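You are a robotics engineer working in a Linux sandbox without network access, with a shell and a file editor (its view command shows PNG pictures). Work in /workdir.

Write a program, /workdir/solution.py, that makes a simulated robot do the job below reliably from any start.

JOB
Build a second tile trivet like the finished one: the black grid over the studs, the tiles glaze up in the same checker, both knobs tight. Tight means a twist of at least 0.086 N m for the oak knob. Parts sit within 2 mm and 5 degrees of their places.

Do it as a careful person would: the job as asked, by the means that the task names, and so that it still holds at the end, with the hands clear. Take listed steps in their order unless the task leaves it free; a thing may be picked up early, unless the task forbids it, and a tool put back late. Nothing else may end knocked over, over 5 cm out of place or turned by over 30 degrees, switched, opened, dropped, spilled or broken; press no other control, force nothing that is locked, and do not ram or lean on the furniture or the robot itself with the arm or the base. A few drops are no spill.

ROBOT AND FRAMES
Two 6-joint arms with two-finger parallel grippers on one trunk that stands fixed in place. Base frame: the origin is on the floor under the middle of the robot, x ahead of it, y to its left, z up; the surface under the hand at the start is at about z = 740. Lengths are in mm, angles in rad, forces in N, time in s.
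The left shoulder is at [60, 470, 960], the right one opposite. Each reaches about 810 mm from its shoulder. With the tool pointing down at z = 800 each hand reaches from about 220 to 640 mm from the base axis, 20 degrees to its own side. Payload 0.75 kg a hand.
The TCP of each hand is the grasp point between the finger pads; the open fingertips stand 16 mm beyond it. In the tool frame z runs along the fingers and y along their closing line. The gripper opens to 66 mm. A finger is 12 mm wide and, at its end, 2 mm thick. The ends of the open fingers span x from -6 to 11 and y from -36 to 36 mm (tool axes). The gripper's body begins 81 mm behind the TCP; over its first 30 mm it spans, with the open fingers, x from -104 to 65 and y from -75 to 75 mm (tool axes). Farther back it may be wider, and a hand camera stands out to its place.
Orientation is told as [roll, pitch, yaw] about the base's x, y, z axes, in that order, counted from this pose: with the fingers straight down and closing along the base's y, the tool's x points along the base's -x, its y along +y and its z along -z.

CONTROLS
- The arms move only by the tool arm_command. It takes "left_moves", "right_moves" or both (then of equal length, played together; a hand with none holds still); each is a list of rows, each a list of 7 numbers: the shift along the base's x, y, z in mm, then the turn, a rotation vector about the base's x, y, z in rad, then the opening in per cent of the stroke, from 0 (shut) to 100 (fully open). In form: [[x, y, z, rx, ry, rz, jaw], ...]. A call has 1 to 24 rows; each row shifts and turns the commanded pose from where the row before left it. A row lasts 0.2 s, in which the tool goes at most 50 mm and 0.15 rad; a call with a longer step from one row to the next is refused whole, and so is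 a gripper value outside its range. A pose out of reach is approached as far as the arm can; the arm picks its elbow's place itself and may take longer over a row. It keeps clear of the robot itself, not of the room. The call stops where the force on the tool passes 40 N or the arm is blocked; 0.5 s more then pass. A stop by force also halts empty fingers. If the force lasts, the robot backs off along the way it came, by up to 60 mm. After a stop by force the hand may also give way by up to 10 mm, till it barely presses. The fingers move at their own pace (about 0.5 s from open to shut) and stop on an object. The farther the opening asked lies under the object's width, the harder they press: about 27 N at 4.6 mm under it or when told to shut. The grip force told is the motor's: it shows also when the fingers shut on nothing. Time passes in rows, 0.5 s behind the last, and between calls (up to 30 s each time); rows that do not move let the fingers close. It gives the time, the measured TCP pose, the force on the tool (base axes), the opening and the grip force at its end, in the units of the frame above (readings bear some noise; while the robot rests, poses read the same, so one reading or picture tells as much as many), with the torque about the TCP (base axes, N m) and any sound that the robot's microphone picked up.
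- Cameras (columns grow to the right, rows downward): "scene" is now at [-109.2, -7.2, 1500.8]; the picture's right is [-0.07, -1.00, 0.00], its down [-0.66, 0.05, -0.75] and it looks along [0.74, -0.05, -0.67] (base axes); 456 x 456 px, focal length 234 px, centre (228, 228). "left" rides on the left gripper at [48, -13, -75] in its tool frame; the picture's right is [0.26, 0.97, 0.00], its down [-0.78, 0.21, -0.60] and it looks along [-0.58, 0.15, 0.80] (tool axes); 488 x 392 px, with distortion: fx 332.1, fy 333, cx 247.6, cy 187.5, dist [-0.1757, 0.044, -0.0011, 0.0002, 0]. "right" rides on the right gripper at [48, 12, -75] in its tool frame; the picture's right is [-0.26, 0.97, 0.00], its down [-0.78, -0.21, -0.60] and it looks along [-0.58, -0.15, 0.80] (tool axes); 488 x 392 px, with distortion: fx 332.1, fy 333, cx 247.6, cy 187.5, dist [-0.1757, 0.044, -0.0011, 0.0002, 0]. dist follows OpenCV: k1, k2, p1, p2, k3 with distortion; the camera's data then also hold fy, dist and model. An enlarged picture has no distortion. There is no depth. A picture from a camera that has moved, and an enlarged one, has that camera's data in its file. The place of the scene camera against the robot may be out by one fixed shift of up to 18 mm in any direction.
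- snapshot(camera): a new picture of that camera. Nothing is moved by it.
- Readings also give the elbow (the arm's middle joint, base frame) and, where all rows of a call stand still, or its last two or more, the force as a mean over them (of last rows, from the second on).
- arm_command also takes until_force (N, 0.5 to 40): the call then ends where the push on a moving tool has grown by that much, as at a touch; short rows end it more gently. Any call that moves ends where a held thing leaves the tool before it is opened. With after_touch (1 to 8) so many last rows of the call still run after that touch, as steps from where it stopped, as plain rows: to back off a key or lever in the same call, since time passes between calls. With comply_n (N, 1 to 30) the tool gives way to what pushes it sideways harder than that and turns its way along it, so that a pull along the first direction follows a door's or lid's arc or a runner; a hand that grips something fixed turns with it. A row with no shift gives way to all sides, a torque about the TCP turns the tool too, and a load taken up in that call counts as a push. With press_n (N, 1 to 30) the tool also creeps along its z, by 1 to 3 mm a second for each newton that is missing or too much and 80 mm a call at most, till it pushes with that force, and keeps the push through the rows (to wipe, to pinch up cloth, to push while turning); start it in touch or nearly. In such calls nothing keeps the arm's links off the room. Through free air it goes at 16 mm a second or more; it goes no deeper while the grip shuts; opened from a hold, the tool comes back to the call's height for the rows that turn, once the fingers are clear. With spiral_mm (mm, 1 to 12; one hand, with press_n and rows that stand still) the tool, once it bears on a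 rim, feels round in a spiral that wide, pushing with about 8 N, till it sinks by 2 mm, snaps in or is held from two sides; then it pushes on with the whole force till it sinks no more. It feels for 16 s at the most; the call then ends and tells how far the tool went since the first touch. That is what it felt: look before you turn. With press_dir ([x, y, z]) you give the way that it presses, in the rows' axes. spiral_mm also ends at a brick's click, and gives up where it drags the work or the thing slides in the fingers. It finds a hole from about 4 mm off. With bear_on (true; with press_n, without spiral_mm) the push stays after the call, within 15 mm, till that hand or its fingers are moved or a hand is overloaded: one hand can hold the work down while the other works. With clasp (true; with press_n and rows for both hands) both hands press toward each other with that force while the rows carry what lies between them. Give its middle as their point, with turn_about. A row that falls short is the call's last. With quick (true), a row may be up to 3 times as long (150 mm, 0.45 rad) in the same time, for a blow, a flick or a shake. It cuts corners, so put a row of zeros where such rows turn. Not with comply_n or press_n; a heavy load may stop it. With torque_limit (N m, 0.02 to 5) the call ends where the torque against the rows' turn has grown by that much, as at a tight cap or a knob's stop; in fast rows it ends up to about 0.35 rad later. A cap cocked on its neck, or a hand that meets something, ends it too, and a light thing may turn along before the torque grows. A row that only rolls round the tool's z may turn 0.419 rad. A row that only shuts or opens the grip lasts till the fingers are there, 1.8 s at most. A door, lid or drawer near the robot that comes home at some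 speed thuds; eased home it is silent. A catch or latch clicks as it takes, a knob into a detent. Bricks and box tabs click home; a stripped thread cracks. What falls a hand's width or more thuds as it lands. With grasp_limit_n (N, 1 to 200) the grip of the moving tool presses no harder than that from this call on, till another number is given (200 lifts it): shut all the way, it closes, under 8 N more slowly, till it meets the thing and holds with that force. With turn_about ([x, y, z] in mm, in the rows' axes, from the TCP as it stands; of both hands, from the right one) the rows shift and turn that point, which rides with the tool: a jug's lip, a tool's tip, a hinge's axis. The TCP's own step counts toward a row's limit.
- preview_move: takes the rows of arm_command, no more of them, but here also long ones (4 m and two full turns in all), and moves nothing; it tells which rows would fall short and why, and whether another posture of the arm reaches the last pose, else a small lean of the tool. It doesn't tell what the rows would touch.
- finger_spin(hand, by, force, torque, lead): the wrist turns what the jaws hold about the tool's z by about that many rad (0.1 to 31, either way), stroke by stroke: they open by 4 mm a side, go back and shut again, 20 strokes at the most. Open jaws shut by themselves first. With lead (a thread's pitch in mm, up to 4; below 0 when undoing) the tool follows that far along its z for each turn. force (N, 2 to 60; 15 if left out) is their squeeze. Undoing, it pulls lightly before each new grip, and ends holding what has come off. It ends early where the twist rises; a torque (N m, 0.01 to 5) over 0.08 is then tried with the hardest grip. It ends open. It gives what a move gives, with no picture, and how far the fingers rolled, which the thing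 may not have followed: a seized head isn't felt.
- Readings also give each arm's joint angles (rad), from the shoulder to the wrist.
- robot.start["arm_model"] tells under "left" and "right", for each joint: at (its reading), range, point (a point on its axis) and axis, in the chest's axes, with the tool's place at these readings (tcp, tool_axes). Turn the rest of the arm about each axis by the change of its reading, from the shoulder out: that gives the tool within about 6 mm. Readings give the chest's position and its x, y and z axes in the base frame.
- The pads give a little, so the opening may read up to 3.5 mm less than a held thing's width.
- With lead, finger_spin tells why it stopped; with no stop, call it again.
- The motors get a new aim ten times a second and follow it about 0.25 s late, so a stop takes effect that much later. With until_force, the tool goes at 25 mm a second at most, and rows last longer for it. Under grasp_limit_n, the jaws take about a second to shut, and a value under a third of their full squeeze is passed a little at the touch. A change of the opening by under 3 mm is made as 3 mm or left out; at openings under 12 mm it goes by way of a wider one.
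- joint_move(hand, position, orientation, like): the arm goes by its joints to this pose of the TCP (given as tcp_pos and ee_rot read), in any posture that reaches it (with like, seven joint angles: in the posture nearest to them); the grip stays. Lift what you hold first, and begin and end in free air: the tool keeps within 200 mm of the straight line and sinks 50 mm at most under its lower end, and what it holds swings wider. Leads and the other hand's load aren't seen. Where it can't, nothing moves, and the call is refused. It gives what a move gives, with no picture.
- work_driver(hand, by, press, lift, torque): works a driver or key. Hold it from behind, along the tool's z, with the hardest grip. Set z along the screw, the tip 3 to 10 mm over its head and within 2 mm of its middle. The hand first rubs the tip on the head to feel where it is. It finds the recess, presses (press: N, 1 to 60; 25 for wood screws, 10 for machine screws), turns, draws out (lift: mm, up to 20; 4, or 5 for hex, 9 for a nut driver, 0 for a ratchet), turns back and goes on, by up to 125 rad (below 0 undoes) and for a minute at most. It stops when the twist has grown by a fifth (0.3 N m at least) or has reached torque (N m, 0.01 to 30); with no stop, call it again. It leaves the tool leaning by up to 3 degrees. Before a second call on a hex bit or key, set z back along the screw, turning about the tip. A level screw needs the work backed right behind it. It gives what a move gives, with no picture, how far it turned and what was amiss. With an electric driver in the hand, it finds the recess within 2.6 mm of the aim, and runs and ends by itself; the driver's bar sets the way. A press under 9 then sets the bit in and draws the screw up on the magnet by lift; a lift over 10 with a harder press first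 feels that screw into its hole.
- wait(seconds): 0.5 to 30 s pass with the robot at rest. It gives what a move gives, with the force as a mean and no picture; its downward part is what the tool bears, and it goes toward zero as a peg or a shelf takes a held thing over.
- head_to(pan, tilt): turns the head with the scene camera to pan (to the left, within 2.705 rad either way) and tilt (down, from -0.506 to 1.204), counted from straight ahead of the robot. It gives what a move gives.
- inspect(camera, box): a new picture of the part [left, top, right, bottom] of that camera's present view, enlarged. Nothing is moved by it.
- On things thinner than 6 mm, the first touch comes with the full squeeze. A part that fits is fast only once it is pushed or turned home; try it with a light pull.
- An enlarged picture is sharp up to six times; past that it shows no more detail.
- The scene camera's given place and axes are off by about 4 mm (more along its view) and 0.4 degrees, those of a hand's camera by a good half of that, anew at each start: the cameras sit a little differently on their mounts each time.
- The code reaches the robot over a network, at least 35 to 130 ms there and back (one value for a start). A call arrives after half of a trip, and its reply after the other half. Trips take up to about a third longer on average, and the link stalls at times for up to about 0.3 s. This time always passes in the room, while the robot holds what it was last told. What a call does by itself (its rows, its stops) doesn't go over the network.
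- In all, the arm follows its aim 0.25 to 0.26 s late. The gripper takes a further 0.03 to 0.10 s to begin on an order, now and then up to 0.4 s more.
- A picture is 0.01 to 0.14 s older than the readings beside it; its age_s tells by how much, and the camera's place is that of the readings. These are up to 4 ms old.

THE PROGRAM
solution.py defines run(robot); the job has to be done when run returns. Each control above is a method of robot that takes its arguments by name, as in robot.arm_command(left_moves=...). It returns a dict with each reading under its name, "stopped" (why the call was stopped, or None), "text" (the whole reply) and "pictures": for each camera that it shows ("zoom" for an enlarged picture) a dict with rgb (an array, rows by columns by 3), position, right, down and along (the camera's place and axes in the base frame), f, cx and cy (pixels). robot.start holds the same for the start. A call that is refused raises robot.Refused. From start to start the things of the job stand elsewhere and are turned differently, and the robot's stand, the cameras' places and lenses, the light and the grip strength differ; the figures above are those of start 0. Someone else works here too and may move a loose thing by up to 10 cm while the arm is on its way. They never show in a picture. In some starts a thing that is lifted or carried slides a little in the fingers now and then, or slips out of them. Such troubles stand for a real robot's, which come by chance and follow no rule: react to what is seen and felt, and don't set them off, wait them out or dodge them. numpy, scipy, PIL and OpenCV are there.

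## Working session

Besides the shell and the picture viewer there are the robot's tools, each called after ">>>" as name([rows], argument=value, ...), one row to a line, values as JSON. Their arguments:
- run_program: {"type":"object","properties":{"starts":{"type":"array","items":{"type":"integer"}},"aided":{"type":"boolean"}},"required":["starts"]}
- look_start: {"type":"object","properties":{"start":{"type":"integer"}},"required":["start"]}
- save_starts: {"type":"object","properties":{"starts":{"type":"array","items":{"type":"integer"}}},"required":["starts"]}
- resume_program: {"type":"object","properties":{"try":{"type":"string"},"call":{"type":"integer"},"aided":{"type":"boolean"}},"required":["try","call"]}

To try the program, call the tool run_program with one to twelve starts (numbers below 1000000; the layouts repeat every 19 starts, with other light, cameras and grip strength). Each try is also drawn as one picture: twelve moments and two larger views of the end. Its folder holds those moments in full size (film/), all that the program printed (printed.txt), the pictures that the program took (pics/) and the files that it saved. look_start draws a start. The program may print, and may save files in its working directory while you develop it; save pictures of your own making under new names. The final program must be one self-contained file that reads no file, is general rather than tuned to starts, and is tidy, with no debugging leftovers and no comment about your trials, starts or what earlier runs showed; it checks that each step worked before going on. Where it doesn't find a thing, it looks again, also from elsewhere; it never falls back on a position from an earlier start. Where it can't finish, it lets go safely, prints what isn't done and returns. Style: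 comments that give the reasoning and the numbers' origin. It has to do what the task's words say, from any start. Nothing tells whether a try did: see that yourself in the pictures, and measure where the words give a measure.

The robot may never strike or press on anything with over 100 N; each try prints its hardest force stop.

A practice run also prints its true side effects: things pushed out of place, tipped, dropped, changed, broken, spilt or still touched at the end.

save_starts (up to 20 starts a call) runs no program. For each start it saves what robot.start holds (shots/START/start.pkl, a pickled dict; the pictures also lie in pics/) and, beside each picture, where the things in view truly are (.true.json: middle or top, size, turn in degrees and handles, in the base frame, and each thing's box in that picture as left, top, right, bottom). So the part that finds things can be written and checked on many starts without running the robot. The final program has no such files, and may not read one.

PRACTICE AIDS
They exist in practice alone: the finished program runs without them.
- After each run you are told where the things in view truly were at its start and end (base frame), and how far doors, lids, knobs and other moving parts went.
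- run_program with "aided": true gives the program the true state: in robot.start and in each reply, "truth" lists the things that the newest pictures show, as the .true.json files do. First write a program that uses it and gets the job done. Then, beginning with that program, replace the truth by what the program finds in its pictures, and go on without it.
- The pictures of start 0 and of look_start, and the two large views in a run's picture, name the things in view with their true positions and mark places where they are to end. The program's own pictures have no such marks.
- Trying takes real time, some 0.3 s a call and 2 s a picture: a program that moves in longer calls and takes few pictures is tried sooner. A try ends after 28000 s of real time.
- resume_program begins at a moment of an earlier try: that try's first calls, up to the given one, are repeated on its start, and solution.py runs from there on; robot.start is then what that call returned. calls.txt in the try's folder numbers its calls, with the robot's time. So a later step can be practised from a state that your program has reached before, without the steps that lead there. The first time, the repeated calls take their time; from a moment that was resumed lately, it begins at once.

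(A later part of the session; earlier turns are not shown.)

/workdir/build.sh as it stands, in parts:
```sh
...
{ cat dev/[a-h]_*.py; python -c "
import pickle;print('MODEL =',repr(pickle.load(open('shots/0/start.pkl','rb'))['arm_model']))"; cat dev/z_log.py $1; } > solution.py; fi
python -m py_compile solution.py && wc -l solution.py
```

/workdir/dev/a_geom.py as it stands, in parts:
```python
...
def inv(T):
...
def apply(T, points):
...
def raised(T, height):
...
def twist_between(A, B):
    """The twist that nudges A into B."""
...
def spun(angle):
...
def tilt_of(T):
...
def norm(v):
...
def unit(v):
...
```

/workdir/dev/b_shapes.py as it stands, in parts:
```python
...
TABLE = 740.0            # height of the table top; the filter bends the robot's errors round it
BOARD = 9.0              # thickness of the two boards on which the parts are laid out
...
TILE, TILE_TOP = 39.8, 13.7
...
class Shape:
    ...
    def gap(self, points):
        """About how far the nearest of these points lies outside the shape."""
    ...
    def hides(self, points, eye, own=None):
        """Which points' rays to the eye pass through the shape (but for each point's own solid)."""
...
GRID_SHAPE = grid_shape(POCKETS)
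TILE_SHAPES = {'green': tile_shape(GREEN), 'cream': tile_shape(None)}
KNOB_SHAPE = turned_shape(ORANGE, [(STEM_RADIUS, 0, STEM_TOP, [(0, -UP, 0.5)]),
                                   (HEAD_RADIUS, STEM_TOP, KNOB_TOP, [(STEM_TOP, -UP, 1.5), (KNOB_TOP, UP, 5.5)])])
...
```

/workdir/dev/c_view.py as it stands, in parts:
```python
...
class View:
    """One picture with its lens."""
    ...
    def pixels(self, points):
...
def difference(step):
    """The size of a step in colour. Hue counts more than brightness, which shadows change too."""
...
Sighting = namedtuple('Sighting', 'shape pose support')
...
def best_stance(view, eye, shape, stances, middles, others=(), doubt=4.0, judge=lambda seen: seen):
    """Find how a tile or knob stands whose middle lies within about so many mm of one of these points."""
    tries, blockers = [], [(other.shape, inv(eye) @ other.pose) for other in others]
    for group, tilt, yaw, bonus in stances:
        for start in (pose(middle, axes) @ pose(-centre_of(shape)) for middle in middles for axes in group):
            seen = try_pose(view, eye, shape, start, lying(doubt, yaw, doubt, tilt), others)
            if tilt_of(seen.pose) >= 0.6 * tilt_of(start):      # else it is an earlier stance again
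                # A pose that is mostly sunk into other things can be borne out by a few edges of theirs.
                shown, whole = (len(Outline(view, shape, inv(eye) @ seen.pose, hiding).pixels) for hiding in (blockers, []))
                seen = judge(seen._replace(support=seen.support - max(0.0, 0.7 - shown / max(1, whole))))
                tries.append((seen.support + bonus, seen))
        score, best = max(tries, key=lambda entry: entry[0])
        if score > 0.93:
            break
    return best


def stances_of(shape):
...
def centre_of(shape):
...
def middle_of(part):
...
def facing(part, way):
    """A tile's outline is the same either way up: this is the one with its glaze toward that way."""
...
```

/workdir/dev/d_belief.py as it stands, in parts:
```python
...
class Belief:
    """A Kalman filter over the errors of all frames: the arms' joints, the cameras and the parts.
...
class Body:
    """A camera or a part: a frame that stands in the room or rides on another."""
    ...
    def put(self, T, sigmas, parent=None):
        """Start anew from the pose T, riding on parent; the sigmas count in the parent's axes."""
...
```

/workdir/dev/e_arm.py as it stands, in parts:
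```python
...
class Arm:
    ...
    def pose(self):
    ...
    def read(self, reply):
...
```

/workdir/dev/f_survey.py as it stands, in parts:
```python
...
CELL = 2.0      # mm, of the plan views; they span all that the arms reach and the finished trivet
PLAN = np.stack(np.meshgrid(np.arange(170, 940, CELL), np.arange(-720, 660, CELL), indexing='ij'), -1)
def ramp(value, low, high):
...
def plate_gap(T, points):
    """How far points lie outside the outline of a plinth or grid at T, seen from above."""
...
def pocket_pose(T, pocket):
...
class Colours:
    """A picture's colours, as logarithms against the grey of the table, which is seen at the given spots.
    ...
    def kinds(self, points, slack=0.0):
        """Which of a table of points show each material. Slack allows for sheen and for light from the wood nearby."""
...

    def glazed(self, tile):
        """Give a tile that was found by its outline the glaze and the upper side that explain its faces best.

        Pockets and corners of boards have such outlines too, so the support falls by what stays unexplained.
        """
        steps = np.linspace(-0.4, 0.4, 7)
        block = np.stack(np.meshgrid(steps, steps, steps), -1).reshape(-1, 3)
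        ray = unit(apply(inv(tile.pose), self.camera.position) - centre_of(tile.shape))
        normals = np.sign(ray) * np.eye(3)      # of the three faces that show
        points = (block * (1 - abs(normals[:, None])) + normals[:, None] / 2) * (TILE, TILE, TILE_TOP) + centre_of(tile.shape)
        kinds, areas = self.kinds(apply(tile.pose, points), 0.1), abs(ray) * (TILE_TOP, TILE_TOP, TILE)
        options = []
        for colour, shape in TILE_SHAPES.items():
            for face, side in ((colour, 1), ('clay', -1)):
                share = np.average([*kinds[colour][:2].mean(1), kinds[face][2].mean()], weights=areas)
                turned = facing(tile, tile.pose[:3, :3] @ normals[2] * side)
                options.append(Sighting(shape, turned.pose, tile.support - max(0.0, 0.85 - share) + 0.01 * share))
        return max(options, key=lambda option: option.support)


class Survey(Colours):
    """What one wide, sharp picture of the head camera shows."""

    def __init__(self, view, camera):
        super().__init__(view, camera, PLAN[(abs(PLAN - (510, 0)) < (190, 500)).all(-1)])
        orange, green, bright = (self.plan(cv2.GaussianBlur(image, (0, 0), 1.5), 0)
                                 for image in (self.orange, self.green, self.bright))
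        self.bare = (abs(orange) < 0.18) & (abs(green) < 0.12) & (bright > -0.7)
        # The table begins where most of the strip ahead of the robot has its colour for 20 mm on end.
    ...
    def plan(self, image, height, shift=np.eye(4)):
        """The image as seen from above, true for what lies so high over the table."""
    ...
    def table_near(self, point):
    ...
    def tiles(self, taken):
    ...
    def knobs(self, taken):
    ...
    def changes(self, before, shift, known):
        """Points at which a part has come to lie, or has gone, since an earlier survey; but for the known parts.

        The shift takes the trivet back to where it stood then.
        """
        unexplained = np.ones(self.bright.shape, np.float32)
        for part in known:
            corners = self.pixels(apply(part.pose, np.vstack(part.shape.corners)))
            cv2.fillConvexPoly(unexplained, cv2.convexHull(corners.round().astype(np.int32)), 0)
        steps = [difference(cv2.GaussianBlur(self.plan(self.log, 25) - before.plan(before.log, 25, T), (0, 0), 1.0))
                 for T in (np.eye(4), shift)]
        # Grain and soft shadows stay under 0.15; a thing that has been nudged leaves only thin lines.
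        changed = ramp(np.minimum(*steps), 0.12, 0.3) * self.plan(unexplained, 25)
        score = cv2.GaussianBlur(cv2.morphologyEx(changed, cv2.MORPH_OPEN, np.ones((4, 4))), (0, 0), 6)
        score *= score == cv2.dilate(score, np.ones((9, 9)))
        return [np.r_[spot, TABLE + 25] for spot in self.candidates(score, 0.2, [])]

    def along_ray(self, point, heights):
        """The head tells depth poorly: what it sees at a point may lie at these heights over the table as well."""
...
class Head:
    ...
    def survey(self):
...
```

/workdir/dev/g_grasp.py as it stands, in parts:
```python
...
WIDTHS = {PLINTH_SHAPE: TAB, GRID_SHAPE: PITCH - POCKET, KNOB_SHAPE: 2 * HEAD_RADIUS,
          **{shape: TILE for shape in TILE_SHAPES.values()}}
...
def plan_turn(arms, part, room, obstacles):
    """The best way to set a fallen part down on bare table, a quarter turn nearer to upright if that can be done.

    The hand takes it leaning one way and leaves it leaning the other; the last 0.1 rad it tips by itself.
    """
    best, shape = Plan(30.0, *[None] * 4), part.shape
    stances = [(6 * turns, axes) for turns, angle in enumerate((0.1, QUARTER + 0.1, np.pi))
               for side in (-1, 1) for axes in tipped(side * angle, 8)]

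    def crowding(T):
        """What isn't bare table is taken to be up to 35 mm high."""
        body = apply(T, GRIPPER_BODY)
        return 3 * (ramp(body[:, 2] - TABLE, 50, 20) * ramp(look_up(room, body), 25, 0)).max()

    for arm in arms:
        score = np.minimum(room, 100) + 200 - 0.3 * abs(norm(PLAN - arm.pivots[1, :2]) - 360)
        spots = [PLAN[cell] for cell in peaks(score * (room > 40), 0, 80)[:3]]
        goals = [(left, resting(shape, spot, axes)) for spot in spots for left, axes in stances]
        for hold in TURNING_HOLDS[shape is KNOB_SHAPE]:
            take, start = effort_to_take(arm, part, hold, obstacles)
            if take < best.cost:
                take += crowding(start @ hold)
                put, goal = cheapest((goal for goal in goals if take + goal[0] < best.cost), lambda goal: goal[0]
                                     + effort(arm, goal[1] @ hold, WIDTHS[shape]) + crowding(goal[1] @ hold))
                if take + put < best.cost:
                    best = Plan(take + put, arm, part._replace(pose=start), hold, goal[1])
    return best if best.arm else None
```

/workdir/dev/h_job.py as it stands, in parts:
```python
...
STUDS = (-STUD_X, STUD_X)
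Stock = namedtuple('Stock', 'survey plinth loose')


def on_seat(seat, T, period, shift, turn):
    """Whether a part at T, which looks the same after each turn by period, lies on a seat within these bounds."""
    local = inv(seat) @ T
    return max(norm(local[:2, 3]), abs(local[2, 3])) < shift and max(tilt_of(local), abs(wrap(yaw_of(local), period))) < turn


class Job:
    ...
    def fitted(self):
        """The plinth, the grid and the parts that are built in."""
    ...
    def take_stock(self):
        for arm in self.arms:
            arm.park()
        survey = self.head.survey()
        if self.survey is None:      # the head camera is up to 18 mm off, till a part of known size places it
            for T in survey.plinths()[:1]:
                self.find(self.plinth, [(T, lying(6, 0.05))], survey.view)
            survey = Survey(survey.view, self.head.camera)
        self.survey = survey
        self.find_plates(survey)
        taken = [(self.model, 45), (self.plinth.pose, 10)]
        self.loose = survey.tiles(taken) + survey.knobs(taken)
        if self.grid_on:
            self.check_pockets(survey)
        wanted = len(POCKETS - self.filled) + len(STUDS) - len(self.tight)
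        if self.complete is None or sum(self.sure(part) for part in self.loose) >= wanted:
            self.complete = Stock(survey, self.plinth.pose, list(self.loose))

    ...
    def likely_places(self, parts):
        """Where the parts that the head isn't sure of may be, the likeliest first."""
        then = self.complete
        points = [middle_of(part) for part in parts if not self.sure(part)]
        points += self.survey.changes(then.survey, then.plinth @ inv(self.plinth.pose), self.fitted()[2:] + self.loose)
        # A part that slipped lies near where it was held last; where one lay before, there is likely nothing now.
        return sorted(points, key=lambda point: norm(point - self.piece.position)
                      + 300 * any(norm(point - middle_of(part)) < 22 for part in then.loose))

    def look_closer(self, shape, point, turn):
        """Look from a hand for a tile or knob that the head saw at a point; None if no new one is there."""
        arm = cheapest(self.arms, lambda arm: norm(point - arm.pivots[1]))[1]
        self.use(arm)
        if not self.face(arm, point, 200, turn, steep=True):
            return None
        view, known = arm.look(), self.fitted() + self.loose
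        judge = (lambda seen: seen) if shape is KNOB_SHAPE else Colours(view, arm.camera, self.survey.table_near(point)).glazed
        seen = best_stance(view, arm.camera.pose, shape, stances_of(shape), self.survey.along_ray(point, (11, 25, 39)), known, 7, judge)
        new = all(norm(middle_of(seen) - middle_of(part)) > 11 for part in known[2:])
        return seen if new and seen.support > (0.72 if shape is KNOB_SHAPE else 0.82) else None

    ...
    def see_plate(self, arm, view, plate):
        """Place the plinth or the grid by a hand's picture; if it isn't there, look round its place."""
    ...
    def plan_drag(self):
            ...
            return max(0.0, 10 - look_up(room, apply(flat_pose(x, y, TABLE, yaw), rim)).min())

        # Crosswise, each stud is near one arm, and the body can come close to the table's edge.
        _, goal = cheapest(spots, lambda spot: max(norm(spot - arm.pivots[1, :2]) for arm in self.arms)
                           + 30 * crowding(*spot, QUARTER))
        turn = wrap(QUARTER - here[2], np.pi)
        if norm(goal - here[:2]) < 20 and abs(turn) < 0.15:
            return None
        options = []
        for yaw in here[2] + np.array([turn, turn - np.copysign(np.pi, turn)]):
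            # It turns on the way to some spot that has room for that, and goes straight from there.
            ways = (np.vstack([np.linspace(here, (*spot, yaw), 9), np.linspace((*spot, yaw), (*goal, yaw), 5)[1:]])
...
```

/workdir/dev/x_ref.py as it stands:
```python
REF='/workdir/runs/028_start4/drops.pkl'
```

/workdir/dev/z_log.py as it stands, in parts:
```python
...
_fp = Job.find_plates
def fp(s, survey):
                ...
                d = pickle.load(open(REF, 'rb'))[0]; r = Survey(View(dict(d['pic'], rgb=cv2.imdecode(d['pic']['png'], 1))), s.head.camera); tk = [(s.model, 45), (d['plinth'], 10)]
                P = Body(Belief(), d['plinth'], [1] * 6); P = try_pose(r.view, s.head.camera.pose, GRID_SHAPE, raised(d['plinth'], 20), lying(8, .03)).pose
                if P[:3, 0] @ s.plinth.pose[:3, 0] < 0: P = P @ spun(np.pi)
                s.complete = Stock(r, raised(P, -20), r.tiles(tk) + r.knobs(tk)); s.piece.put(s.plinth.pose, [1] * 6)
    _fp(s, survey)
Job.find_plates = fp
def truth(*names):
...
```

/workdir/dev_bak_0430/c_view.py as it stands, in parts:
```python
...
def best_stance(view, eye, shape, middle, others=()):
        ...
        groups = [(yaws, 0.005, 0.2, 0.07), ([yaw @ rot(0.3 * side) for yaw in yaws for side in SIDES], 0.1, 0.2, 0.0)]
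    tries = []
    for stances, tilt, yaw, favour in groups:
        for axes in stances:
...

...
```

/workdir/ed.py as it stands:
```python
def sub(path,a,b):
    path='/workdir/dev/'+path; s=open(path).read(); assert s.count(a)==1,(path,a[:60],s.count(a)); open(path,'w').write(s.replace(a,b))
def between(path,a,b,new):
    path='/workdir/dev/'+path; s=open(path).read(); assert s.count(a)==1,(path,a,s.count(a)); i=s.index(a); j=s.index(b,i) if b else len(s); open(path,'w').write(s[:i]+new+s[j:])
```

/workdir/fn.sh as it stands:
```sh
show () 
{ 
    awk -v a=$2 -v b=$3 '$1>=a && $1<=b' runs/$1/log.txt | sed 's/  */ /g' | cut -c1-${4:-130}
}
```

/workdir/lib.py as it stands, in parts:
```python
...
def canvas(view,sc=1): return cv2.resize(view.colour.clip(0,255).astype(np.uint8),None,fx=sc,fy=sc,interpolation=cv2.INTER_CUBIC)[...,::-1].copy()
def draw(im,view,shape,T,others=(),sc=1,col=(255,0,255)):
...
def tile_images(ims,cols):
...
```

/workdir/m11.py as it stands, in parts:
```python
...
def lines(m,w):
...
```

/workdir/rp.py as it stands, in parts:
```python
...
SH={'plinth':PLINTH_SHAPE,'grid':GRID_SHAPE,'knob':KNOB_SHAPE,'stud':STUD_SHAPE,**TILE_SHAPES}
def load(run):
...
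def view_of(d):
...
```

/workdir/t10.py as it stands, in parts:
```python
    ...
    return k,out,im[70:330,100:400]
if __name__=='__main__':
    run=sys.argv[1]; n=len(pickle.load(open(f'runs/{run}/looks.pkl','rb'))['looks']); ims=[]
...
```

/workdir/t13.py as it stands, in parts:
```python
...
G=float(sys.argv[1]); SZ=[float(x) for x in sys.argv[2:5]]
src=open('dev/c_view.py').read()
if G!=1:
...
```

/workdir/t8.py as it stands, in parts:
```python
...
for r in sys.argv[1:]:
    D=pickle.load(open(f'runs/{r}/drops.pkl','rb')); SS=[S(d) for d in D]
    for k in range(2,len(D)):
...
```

>>> resume_program(try="028_start4", call=363, aided=true)

```text
start 4: the program ran to its end; ended at 4125 s after 1010 calls; force stops 0; side effects: none; picture: runs/032_start4/film.png
truly, at the start (base frame, mm): bare oak plinth middle [473.0, -17.0, 758.0], turned -38.0 degrees; black tile grid middle [433.0, -329.0, 764.0], turned -90.0 degrees; green tile middle [389.0, 334.0, 756.0], turned -92.0 degrees; cream tile middle [381.0, 186.0, 756.0], turned -169.0 degrees; green tile middle [392.0, 260.0, 756.0], turned -85.0 degrees; cream tile middle [470.0, 189.0, 756.0], turned -84.0 degrees; green tile middle [463.0, 337.0, 756.0], turned -89.0 degrees; cream tile middle [466.0, 263.0, 756.0], turned -91.0 degrees; green tile middle [540.0, 266.0, 756.0], turned -88.0 degrees; cream tile middle [543.0, 192.0, 756.0], turned -90.0 degrees; green tile middle [537.0, 340.0, 756.0], turned -86.0 degrees; oak knob middle [361.0, -461.0, 765.0], turned -90.0 degrees; oak knob middle [316.0, -521.0, 756.0], turned 115.0 degrees; tile board middle [466.0, 263.0, 744.0], turned -88.0 degrees; grid board middle [433.0, -329.0, 750.0], turned -90.0 degrees
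truly, at the end (base frame, mm): bare oak plinth middle [365.0, -6.0, 758.0], turned -87.0 degrees; black tile grid middle [366.0, -7.0, 762.0], turned 93.0 degrees; green tile middle [313.0, -66.0, 766.0], turned 3.0 degrees; cream tile middle [363.0, 50.0, 766.0], turned -177.0 degrees; green tile middle [515.0, -40.0, 747.0], turned 180.0 degrees; cream tile middle [310.0, -9.0, 766.0], turned 3.0 degrees; green tile middle [306.0, 47.0, 766.0], turned 93.0 degrees; cream tile middle [460.0, 20.0, 760.0], turned 93.0 degrees; green tile middle [366.0, -6.0, 766.0], turned -87.0 degrees; cream tile middle [369.0, -62.0, 766.0], turned 3.0 degrees; green tile middle [419.0, 53.0, 766.0], turned 3.0 degrees; oak knob middle [487.0, -142.0, 753.0], turned -137.0 degrees; oak knob middle [430.0, -115.0, 756.0], turned 28.0 degrees; grid board middle [433.0, -329.0, 750.0], turned -90.0 degrees; tile board middle [466.0, 263.0, 744.0], turned -88.0 degrees
Starting over from a new look: a tile does not lie flat in its pocket
Starting over from a new look: no tile for a free pocket is in view and in reach
Starting over from a new look: no tile for a free pocket is in view and in reach
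Starting over from a new look: no tile for a free pocket is in view and in reach
Starting over from a new look: no tile for a free pocket is in view and in reach
Starting over from a new look: no tile for a free pocket is in view and in reach
Starting over from a new look: no tile for a free pocket is in view and in reach
Starting over from a new look: no tile for a free pocket is in view and in reach
Starting over from a new look: no tile for a free pocket is in view and in reach
Starting over from a new look: no tile for a free pocket is in view and in reach
Starting over from a new look: no tile for a free pocket is in view and in reach
Starting over from a new look: no tile for a free pocket is in view and in reach
Starting over from a new look: no tile for a free pocket is in view and in reach
Not done: 2 of the tiles not set, 2 of the knobs not tight
1007  4125 cpu 1911
```

```bash
cd /workdir && . ./fn.sh; show 032_start4 0 420 150 | grep -E "stance|gather:|turn cost|TROUBLE|set_tile|release|take_stock:|check hand" | head -70
```

```text
 11 590 take_stock: edge 254.0 on True filled 2 loose c[477 202 745]0.99 g[546 346 746]0.97 c[549 199 743]0.96 g[457 -45 746]0.90 k[ 481 -125 747]0.96
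 17 628 stance cream -0.20 off[12. 3. 23.] [341.5 15.8 782.3] yaw-6.8 tilt37.3 TRUE z762 t0
 25 651 stance green 0.96 off[-8. 3. 2.] [410.5 -3.5 760.5] yaw1.5 tilt0.1 TRUE z766 t0
 30 662 stance green 0.10 off[-5. -6. 18.] [281.8 13. 788.8] yaw2.4 tilt155.5 TRUE z766 t0
 35 679 stance green 0.89 off[-5. -9. 7.] [433.1 -47.3 765.2] yaw1.2 tilt0.0 TRUE z772 t0
 40 688 stance cream 0.21 off[17. -5. -9.] [391.6 83.8 757.4] yaw92.3 tilt102.0 TRUE z766 t0
 45 707 stance green 0.84 off[-15. -3. 7.] [430.8 -44.8 765.2] yaw-89.0 tilt21.4 TRUE z772 t0
 50 722 stance cream 0.07 off[-1. 2. 29.] [339.1 99.6 786.8] yaw2.5 tilt0.1 TRUE z766 t0
 55 740 stance green 0.07 off[-1. 15. -5.] [299.3 -63.3 767.1] yaw-177.8 tilt180.0 TRUE z762 t0
 60 759 stance green 0.28 off[ 21. -16. -3.] [354.7 -2.2 769.2] yaw-178.1 tilt179.9 TRUE z762 t0
 62 769 stance green 0.48 off[-1. 16. 4.] [288.6 30.2 762.9] yaw95.0 tilt31.1 TRUE z766 t0
 67 788 stance green 1.01 off[ -5. -10. 7.] [432.7 -45.4 765.8] yaw-87.2 tilt18.9 TRUE z772 t0
 72 801 stance cream 0.26 off[15. 3. -9.] [384. 94.1 755.6] yaw58.6 tilt90.0 TRUE z766 t0
 77 822 stance green 0.85 off[-14. -3. 8.] [432.9 -47.8 766.1] yaw91.4 tilt0.1 TRUE z772 t0
 82 840 stance cream 0.24 off[-20. 2. 3.] [327.2 99.4 768. ] yaw-164.1 tilt90.1 TRUE z766 t0
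 87 860 stance cream 0.92 off[ 0. 13. -3.] [300.3 -64.7 768.6] yaw-177.8 tilt179.9 TRUE z762 t0
 87 860 gather: c[477 202 752]t0 g[546 346 753]t0 c[549 199 750]t0 g[410 -3 767]t0 g[433 -47 772]t0 c[300 -65 762]t180
 87 860 turn cost 0.6 right lean -10>-16 [433.1 -47.3 765.2] yaw-88.8 tilt0.0 -> [ 400. -588.7 742. ] yaw90.0 tilt5.7 3s
 101 899 release at [ 400.9 -588.8 741.9] yaw90.2 tilt5.8
 114 905 take_stock: edge 246.0 on True filled 2 loose c[539 195 745]0.98 g[537 342 746]0.97 c[467 199 746]0.95 c[601 644 741]0.69 g[ 399 -579 744]0.6
 116 924 stance green 0.91 off[ 15. -22. -22.] [ 403.4 -589.2 736.2] yaw89.4 tilt0.0 TRUE z747 t0
 118 926 stance green 0.95 off[ 15. -23. -21.] [ 403.2 -588.7 737.5] yaw-0.3 tilt0.0 TRUE z747 t0
 120 929 stance cream 0.36 off[ 29. 13. -13.] [ 331.2 -499.2 745.1] yaw79.9 tilt0.0 TRUE z747 t0
 122 940 stance cream 0.64 off[ 1. -2. -23.] [ 351.4 -458.7 748.4] yaw2.1 tilt164.1 TRUE z747 t0
 124 954 stance cream 0.64 off[-15. -12. 15.] [ 432.1 -155.5 773.5] yaw-87.1 tilt18.4 TRUE z747 t180
 126 966 stance green 0.04 off[12. 15. 14.] [409.7 -69.3 785.9] yaw-178.1 tilt180.0 TRUE z766 t0
 128 977 stance green 0.15 off[ 2. 8. 16.] [285.8 -73.2 787.7] yaw92.5 tilt168.1 TRUE z762 t0
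 130 987 stance green 0.12 off[-28. -3. -5.] [299.6 -63.4 766.9] yaw-178.2 tilt180.0 TRUE z762 t0
 133 1003 stance green 1.01 off[ 13. -21. -20.] [ 400.8 -588.6 738.6] yaw-0.0 tilt0.1 TRUE z747 t0
 135 1005 stance green 1.01 off[ 13. -23. -20.] [ 401.1 -588.7 738.3] yaw-0.3 tilt0.1 TRUE z747 t0
 138 1013 stance cream 0.49 off[19. 37. 38.] [ 313.8 -474.6 802.5] yaw12.3 tilt89.8 TRUE z747 t0
 141 1029 stance cream 0.73 off[ 3. 13. 17.] [ 355.3 -445.3 789.1] yaw-179.9 tilt180.0 TRUE z747 t0
 144 1050 stance cream 0.54 off[ 18. -14. -2.] [ 457.2 -160. 760.5] yaw9.1 tilt70.8 TRUE z747 t180
 146 1063 stance green 0.10 off[14. 14. -4.] [412.3 -70. 767.6] yaw-88.0 tilt180.0 TRUE z766 t0
 148 1076 stance cream 0.69 off[ 9. 0. 30.] [292.9 -79.9 802. ] yaw-178.1 tilt180.0 TRUE z762 t0
 150 1086 stance cream 0.70 off[-26. -4. -3.] [301.6 -64.1 769.3] yaw-178.1 tilt179.9 TRUE z762 t0
 150 1086 gather: c[539 195 752]t0 g[537 342 753]t0 c[467 199 753]t0 g[ 403 -589 743]t0
 150 1086 set_tile (0, 1)
 155 1104 stance cream 0.94 off[-2. -2. 3.] [465.3 196.3 749.1] yaw7.0 tilt0.0 TRUE z756 t0
 171 1133 release at [300.8 -7.4 760.1] yaw-177.8 tilt0.3
 174 1137 check hand (0, 1) True 1.00 xy0.8 z0.4 t0.3 y-0.2 TRUE z766 t0
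 174 1137 set_tile (1, -1)
 178 1150 stance green 0.91 off[-4. -3. 2.] [532.8 339.7 748. ] yaw4.2 tilt0.1 TRUE z756 t0
 193 1181 release at [411.6 52.1 760.2] yaw-177.5 tilt0.2
 196 1184 check hand (1, -1) True 0.93 xy0.4 z-0.0 t0.8 y0.6 TRUE z766 t0
 196 1184 set_tile (0, 0)
 201 1198 stance green 0.95 off[-1. 2. 4.] [ 401.9 -587.5 740.1] yaw0.3 tilt0.0 TRUE z747 t0
 217 1232 release at [360.1 -1.6 762.7] yaw-88.4 tilt0.7
 220 1236 check hand (0, 0) True 0.90 xy1.2 z0.9 t0.6 y0.0 TRUE z762 t0
 220 1236 set_tile (-1, 0)
 225 1251 stance cream 0.99 off[-4. -2. 4.] [534.9 193.1 749.4] yaw0.4 tilt0.0 TRUE z756 t0
 237 1273 release at [362. -61.2 760.2] yaw92.4 tilt0.3
 240 1276 check hand (-1, 0) False 0.97 xy0.5 z-2.2 t0.2 y0.3 TRUE z766 t0
 240 1276 TROUBLE a tile does not lie flat in its pocket
 251 1280 take_stock: edge 246.0 on True filled 6 loose k[ 473 -127 747]0.96 k[ 427 -114 737]0.94
 254 1298 stance green 0.29 off[-20. -15. 4.] [304.9 -67.8 775.8] yaw-174.1 tilt167.8 TRUE z766 t0
 256 1307 stance cream 0.19 off[20. -0. -7.] [ 407.9 -110.1 751.3] yaw2.1 tilt0.0 TRUE z766 t0
 261 1327 stance green 0.87 off[-8. -2. 2.] [414.2 -1.8 760. ] yaw2.6 tilt0.0 TRUE z766 t0
 263 1329 stance green 0.76 off[ 18. -27. 3.] [358. -2.8 761.3] yaw2.2 tilt0.0 TRUE z766 t0
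 268 1347 stance cream 0.78 off[48. -8. -7.] [498.5 -45.6 765. ] yaw-179.7 tilt179.9 TRUE z747 t180
 270 1358 stance cream 0.53 off[-18. 4. -6.] [257.4 -47.8 752.8] yaw-177.7 tilt31.4 TRUE z766 t0
 272 1371 stance cream 0.60 off[-12. -12. 12.] [ 434.1 -158.1 770.1] yaw0.0 tilt0.0 TRUE z766 t0
 274 1384 stance cream 0.96 off[ 26. -3. -21.] [511.9 -38.9 750.6] yaw179.5 tilt180.0 TRUE z747 t180
 276 1389 stance green 0.88 off[-18. -13. -2.] [306. -65.1 769.9] yaw-177.8 tilt180.0 TRUE z766 t0
 276 1389 gather: g[414 -2 767]t0 c[512 -39 744]t180 g[306 -65 763]t180
 276 1389 turn cost 3.1 left lean -10>-4 [414.2 -1.8 760. ] yaw-177.4 tilt0.0 -> [418.7 506. 742. ] yaw0.0 tilt5.7 3s
 293 1431 release at [419.1 506.1 740.2] yaw-0.4 tilt5.9
 306 1436 take_stock: edge 246.0 on True filled 6 loose c[460 22 742]0.86 g[415 506 744]0.69 k[ 469 -126 752]0.96 k[ 427 -114 737]0.94
 308 1455 stance green 0.74 off[ 6. 31. -3.] [410.1 499.2 755.6] yaw-0.8 tilt0.0 TRUE z747 t0
 310 1468 stance cream 0.66 off[ 4. 2. -26.] [542.6 520.5 736.2] yaw56.7 tilt67.0 TRUE z747 t0
```

```bash
cd /workdir && cat > t9.py <<'E'
from lib import *
def S(d):
    v=View(dict(d['pic'],rgb=cv2.imdecode(d['pic']['png'],1))); B=Belief(); return Survey(v,Body(B,d['eye'],[1]*6))
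ims=[]
for r in ('027_start22','028_start4'):
    D=pickle.load(open(f'runs/{r}/drops.pkl','rb'))
    for k in (1,9):
        d=D[k]; s,ref=S(d),S(D[0]); ref.camera=s.camera
        shift=d['eye']@inv(D[0]['eye'])@D[0]['plinth']@inv(d['plinth']); print(twist_between(d['plinth'],shift@d['plinth']))
        steps = [difference(cv2.GaussianBlur(s.plan(s.log, 25) - ref.plan(ref.log, 25, T), (0, 0), 1.0)) for T in (np.eye(4), shift)]
        im=cv2.cvtColor(np.clip(np.minimum(*steps)*600,0,255).astype(np.uint8),cv2.COLOR_GRAY2BGR)
        seated=[Sighting(TILE_SHAPES['cream'],pocket_pose(raised(d['plinth'],20),p),1) for p in d['filled']]
        for p in s.changes(ref,shift,seated): c=((p[:2]-PLAN[0,0])/CELL).astype(int); cv2.circle(im,(int(c[1]),int(c[0])),3,(0,0,255),-1)
        ims.append(cv2.resize(im[20:220,240:560][::-1,::-1],None,fx=2,fy=2))
cv2.imwrite('v/a.png',tile_images(ims,2))
E
python t9.py
```

```text
[-4.63  7.39 -0.25 -0.   -0.   -0.01]
[-4.68  7.4  -0.27 -0.   -0.   -0.01]
[-3.5   3.21 -0.08 -0.   -0.    0.  ]
[-3.42  3.17 -0.17 -0.01 -0.   -0.  ]
```

View /workdir/v/a.png

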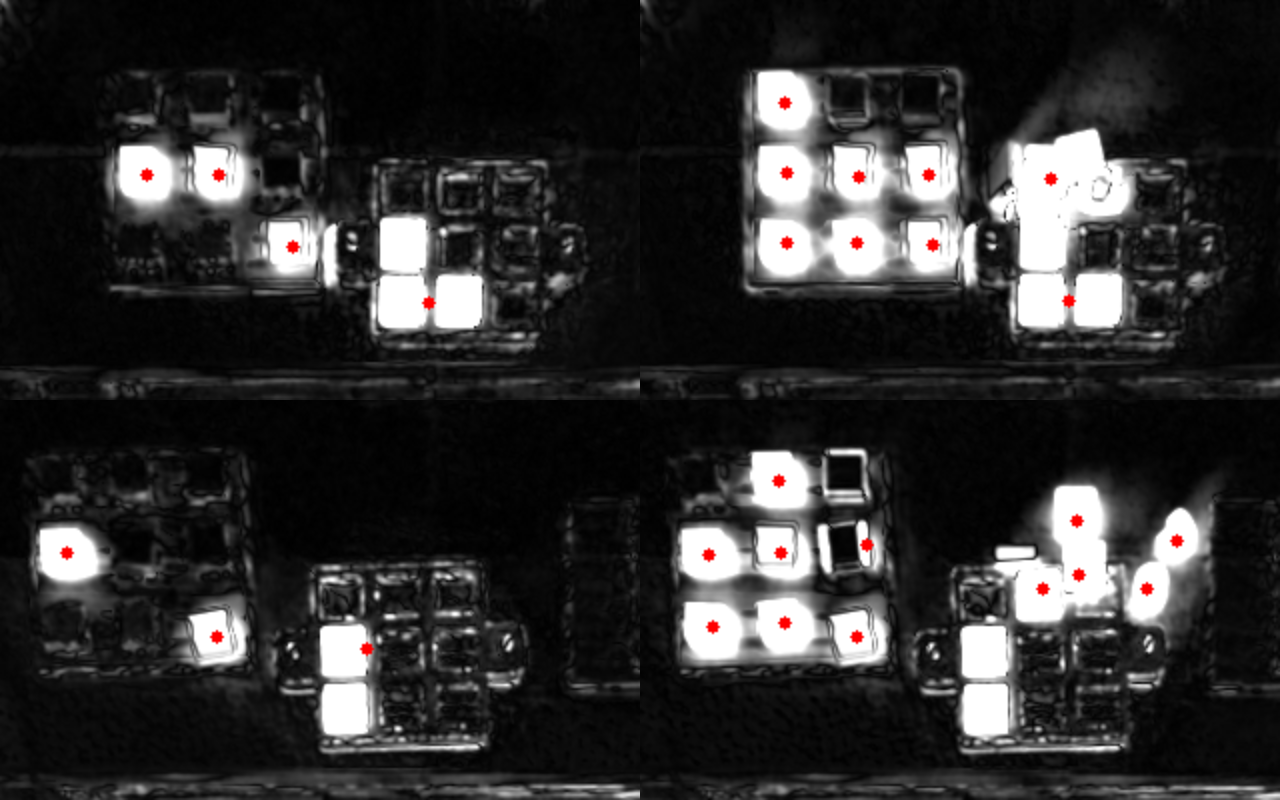

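```bash
cd /workdir && python - <<'E'
import pickle
for r in ('027_start22','028_start4'):
    D=pickle.load(open(f'runs/{r}/drops.pkl','rb')); print([sorted(D[k]['filled']) for k in (1,9)], D[1]['plinth'][:3,0].round(2))
E
grep -n "set_tile" runs/027_start22/log.txt
```

```text
[[(0, 1), (1, 0), (1, 1)], [(0, 1), (1, 0), (1, 1)]] [0.02 1.   0.  ]
[[(1, 0), (1, 1)], [(1, 0), (1, 1)]] [-0.04  1.    0.  ]
4:  11   119 set_tile (1, 1)
27:  35   175 set_tile (1, 0)
46:  56   216 set_tile (0, 1)
```

```bash
cd /workdir && cat > /tmp/t.py <<'E'
import sys; sys.path.insert(0,'/workdir')
from lib import *
def S(d):
    v=View(dict(d['pic'],rgb=cv2.imdecode(d['pic']['png'],1))); B=Belief(); return Survey(v,Body(B,d['eye'],[1]*6))
D=pickle.load(open('/workdir/runs/027_start22/drops.pkl','rb')); d=D[1]; s=S(d); im=canvas(s.view)
for p in d['filled']:
    c=s.pixels(apply(pocket_pose(raised(d['plinth'],20),p),np.vstack(TILE_SHAPES['cream'].corners))); cv2.polylines(im,[cv2.convexHull(c.round().astype(np.int32))],True,(255,0,255))
c=c.mean(0).astype(int); cv2.imwrite('/workdir/v/a.png',cv2.resize(im[c[1]-120:c[1]+60,c[0]-130:c[0]+130],None,fx=2,fy=2))
E
python /tmp/t.py
```

```text
(no output)
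```

View /workdir/v/a.png

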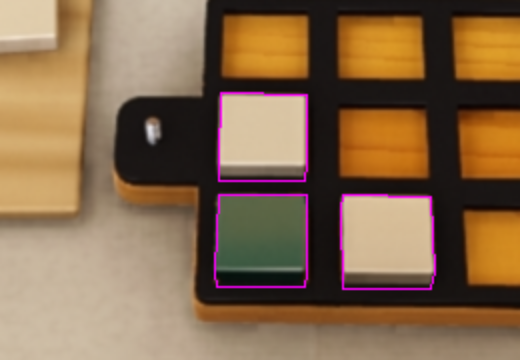

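```bash
cd /workdir && python - <<'E'
from ed import *
between('f_survey.py',"        steps = [difference(cv2.Gauss","        score *= score ==",'''        steps = [difference(self.plan(self.log, 25) - before.plan(before.log, 25, T)) for T in (np.eye(4), shift)]
        # Grain and soft shadows stay under 0.15; a thing that has been nudged leaves only thin lines.
        changed = ramp(np.minimum(*steps), 0.1, 0.25) * self.plan(cv2.erode(unexplained, np.ones((5, 5))), 25)
        score = cv2.GaussianBlur(cv2.morphologyEx(changed, cv2.MORPH_OPEN, np.ones((4, 4))), (0, 0), 6)
''')
between('f_survey.py',"        kinds, areas = self.kinds","        options = []",'''        kinds, weights = self.kinds(apply(tile.pose, points), 0.1), ramp(abs(ray), 0.1, 0.4)
''')
sub('f_survey.py',"weights=areas)","weights=weights)")
sub('f_survey.py',"max(0.0, 0.85 - share) + 0.01 * share","max(0.0, 0.8 - share) + 0.01 * share")
between('c_view.py',"                # A pose that is mostly sunk","                tries.append",'''                seen = judge(seen)
''')
sub('c_view.py',"    tries, blockers = [], [(other.shape, inv(eye) @ other.pose) for other in others]\n","    tries = []\n")
between('h_job.py',"        judge = (lambda seen: seen)","        new = all(",'''        colours = Colours(view, arm.camera, self.survey.table_near(point))

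        def judge(seen):
            """A pose that is sunk into the table or another thing has found that thing's edges."""
            points = apply(seen.pose, np.vstack(seen.shape.corners))
            points = np.vstack([points, (points + middle_of(seen)) / 2])
            gaps = [points[:, 2].min() - TABLE - 3] + [other.shape.gap(apply(inv(other.pose), points))
                                                       for other in known if other is not self.grid]
            seen = seen._replace(support=seen.support - 0.05 * max(0.0, -3 - min(gaps)))
            return seen if shape is KNOB_SHAPE else colours.glazed(seen)

        if plate_gap(self.grid.pose, point) < 60:
            self.see_plate(arm, view, self.grid)
        seen = best_stance(view, arm.camera.pose, shape, stances_of(shape), self.survey.along_ray(point, (11, 25, 39)), known, 7, judge)
''')
sub('h_job.py',"points[:, 2].min() - TABLE - 3]","points[:, 2].min() - TABLE + 3]")
sub('h_job.py',"self.complete = Stock(survey, self.plinth.pose, list(self.loose))","self.complete = Stock(survey, inv(self.head.camera.pose) @ self.plinth.pose, list(self.loose))")
sub('h_job.py',"""        points += self.survey.changes(then.survey, then.plinth @ inv(self.plinth.pose), self.fitted()[2:] + self.loose)
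""","""        shift = self.head.camera.pose @ then.plinth @ inv(self.plinth.pose)
        points += self.survey.changes(then.survey, shift, self.fitted()[2:] + self.loose)
""")
sub('h_job.py',"Stock = namedtuple('Stock', 'survey plinth loose')\n","Stock = namedtuple('Stock', 'survey plinth loose')      # the plinth's pose is in the head camera's frame\n")
sub('h_job.py',"    return max(norm(local[:2, 3]), abs(local[2, 3])) < shift and","    return max(norm(local[:2, 3]), local[2, 3], -local[2, 3] / 2) < shift and")
sub('g_grasp.py',"score = np.minimum(room, 100) + 200 - 0.3 * abs(norm(PLAN - arm.pivots[1, :2]) - 360)","score = 300 + np.minimum(room, 70) - 0.3 * abs(norm(PLAN - arm.pivots[1, :2]) - 380) - 0.1 * abs(PLAN[..., 1])")
between('z_log.py',"                P = Body(Belief()","\n    _fp(s, survey)","""                P = inv(d['eye']) @ d['plinth']
                if d['plinth'][:3, 0] @ s.plinth.pose[:3, 0] < 0: P = P @ spun(np.pi)
                s.complete = Stock(r, P, r.tiles(tk) + r.knobs(tk)); s.piece.put(s.plinth.pose, [1] * 6)""")
E
python t9.py; cat > t11.py <<'E'
from rp import *
import multiprocessing as mp
def cam(T): return Body(Belief(),T,[1]*6)
RUN=sys.argv[1]; D={d['n']:d for d in pickle.load(open(f'runs/{RUN}/dump.pkl','rb')) if d['kind']=='stance'}
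d0=pickle.load(open('runs/028_start4/drops.pkl','rb'))[-1]; S=Survey(View(dict(d0['pic'],rgb=cv2.imdecode(d0['pic']['png'],1))),cam(d0['eye']))
def one(n):
    d=D[n]; v=view_of(d); known=[Sighting(SH[a],T,1) for a,T in d['others']]; C=Colours(v,cam(d['eye']),S.table_near(d['middles'][1])); shape=SH[d['shape']]
    def judge(seen):
        points = apply(seen.pose, np.vstack(seen.shape.corners)); points = np.vstack([points, (points + middle_of(seen)) / 2])
        gaps = [points[:, 2].min() - TABLE + 3] + [o.shape.gap(apply(inv(o.pose), points)) for o in known if o is not known[1]]
        return C.glazed(seen._replace(support=seen.support - 0.05 * max(0.0, -3 - min(gaps))))
    f=best_stance(v,d['eye'],shape,stances_of(shape),d['middles'],known,7,judge); im=canvas(v); draw(im,v,shape,inv(d['eye'])@f.pose); cv2.putText(im,f'{n} {f.support:.2f}',(125,110),0,.6,(0,0,255),2)
    return f"{n} {f.support:.2f} {middle_of(f).round()} t{np.degrees(tilt_of(f.pose)):.0f} {'g' if f.shape is TILE_SHAPES['green'] else 'c'}",im[90:310,120:380]
if __name__=='__main__':
    R=mp.Pool(2).map(one,eval(sys.argv[2])); print(' | '.join(r[0] for r in R)); cv2.imwrite('v/b.png',tile_images([r[1] for r in R],6))
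E
python t11.py 032_start4 "[25,35,45,67,77,87,116,141,148,150,268,274,276,308,310,124,144,272]"
```

```text
[-4.63  7.39 -0.25 -0.   -0.   -0.01]
[-4.68  7.4  -0.27 -0.   -0.   -0.01]
[-3.5   3.21 -0.08 -0.   -0.    0.  ]
[-3.42  3.17 -0.17 -0.01 -0.   -0.  ]
25 0.76 [410.  -3. 767.] t0 g | 35 0.71 [436. -45. 768.] t0 g | 45 0.85 [445. -47. 774.] t118 g | 67 0.91 [433. -46. 769.] t18 g | 77 0.68 [433. -47. 772.] t0 g | 87 0.75 [293. -75. 785.] t159 c | 116 0.83 [ 403. -589.  743.] t0 g | 141 0.69 [ 355. -445.  782.] t180 c | 148 0.70 [300. -68. 761.] t168 g | 150 0.57 [302. -63. 763.] t180 c | 268 0.73 [498. -46. 758.] t180 c | 274 0.89 [512. -39. 744.] t180 c | 276 0.76 [306. -65. 763.] t180 g | 308 0.80 [412. 495. 773.] t43 g | 310 0.63 [545. 506. 766.] t107 c | 124 0.64 [ 431. -158.  780.] t18 c | 144 0.53 [ 464. -160.  763.] t71 c | 272 0.60 [ 434. -158.  777.] t0 c
```

View /workdir/v/b.png

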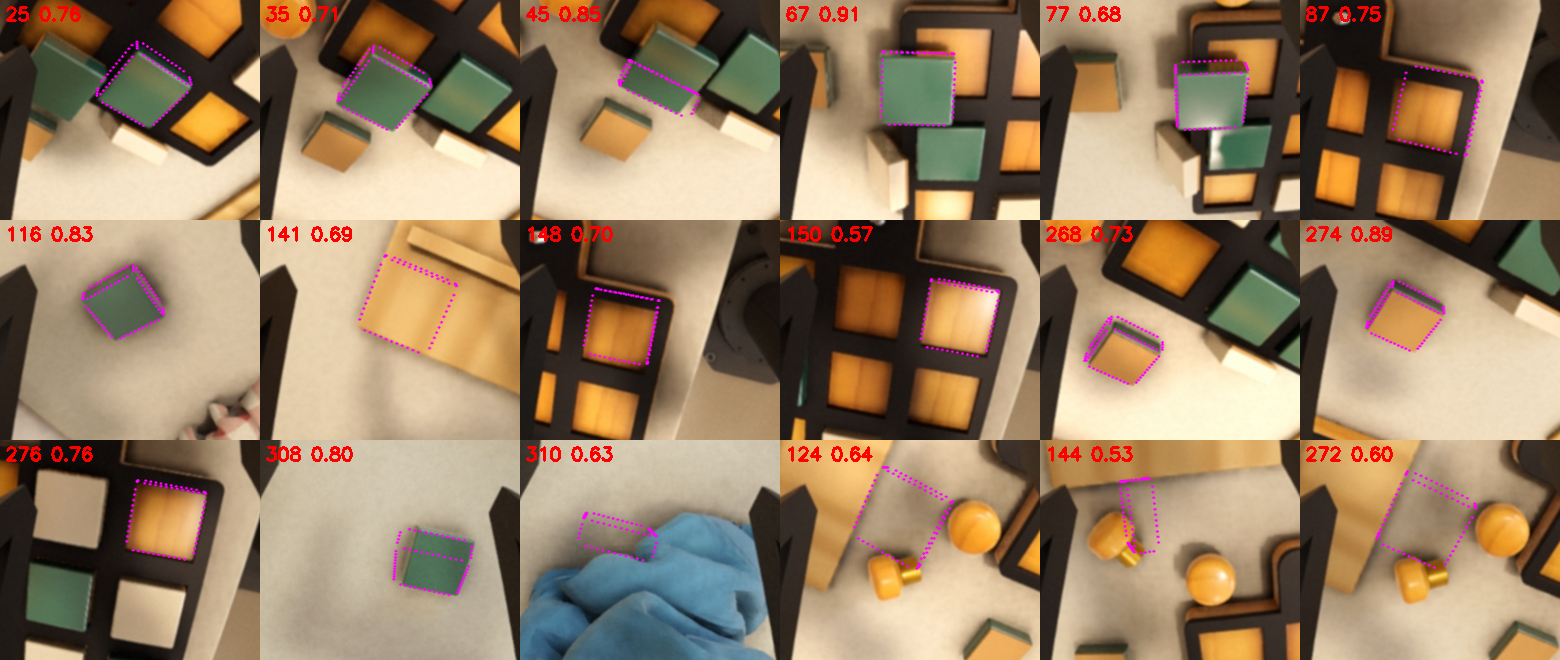

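```bash
cd /workdir && python - <<'E'
from ed import *
between('f_survey.py',"    def glazed(self","class Survey(",'''
def glazed(tile, pictures, others):
    """Give a tile that was found by its outline the glaze and the upper side that explain its faces best.

    Pockets and corners of boards have such outlines too, so the support falls by what stays unexplained.
    """
    steps = np.linspace(-0.4, 0.4, 5)
    block = np.stack(np.meshgrid(steps, steps, steps), -1).reshape(-1, 3)
    options = [(shape, colour, side) for colour, shape in TILE_SHAPES.items() for side in (1, -1)]
    explained, whole = np.zeros(len(options)), 1e-6
    for picture in pictures:
        eye = picture.camera.position
        ray = unit(apply(inv(tile.pose), eye) - centre_of(tile.shape))
        normals = np.sign(ray) * np.eye(3)      # of the three faces that show
        local = (block * (1 - abs(normals[:, None])) + normals[:, None] / 2) * (TILE, TILE, TILE_TOP)
        points = apply(tile.pose, local + centre_of(tile.shape))
        weights = (abs(ray) * (TILE_TOP, TILE_TOP, TILE))[:, None] * np.ones(len(block))
        for other in others:
            into = inv(other.pose)
            weights *= ~other.shape.hides(apply(into, points.reshape(-1, 3)), apply(into, eye)).reshape(3, -1)
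        kinds = picture.kinds(points, 0.1)
        explained += [(weights[:2] * kinds[colour][:2]).sum() + weights[2] @ kinds[colour if side * ray[2] > 0 else 'clay'][2]
                      for _, colour, side in options]
        whole += weights.sum()
    shape, _, side = options[explained.argmax()]
    return Sighting(shape, facing(tile, side * tile.pose[:3, 2]).pose, tile.support - max(0.0, 0.75 - explained.max() / whole))


def plausible(part, others):
    """Cut the support of a pose that sinks into the table or the other things, or hangs in the air."""
    corners = apply(part.pose, np.vstack(part.shape.corners))
    points = ((corners + corners[:, None]) / 2).reshape(-1, 3)
    height = points[:, 2].min() - TABLE
    # The grid's solid fills its pockets too, so a part may well sink into that.
    gaps = [max(other.shape.gap(apply(inv(other.pose), points)), -np.inf if other.shape in WIDTHS.keys() - {GRID_SHAPE} else 0)
            for other in others]
    return part._replace(support=part.support - 0.05 * (max(0.0, -3 - min(height + 3, *gaps)) + max(0.0, min(height - BOARD, *gaps) - 3)))


''')
between('h_job.py',"        colours = Colours(view","        if plate_gap(self.grid.pose, point)",'''        pictures = [self.survey, Colours(view, arm.camera, self.survey.table_near(point))]

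        def judge(seen):
            return plausible(seen if shape is KNOB_SHAPE else glazed(seen, pictures, known), known)

''')
s=open('t11.py').read(); i=s.index('    def judge'); j=s.index('    f=best_stance'); s=s[:i]+"    def judge(seen): return plausible(glazed(seen,[survey_at(n),C],known),known)\n"+s[j:]
s=s.replace("def one(n):","""def survey_at(n): return S
def one(n):""")
open('t11.py','w').write(s)
E
python t11.py 032_start4 "[25,35,45,67,77,87,268,274,17,40,55,60,62,72,82,148,276,124]"
```

```text
25 0.98 [410.  -3. 767.] t0 g | 35 0.93 [433. -47. 772.] t0 g | 45 0.74 [433. -48. 770.] t19 g | 67 1.00 [433. -29. 760.] t73 g | 77 0.72 [433. -48. 773.] t0 g | 87 0.66 [300. -65. 762.] t180 g | 268 0.77 [498. -46. 758.] t180 c | 274 0.95 [512. -39. 744.] t180 c | 17 -0.05 [346.  17. 788.] t143 c | 40 0.55 [391.  91. 756.] t78 c | 55 0.39 [301. -75. 750.] t0 c | 60 0.25 [355.  -2. 762.] t180 g | 62 0.18 [290.  34. 771.] t15 g | 72 0.38 [389.  99. 756.] t90 c | 82 0.20 [320. 100. 768.] t90 c | 148 0.46 [300. -68. 761.] t168 g | 276 0.60 [306. -65. 763.] t180 g | 124 0.53 [ 436. -155.  770.] t49 c
```

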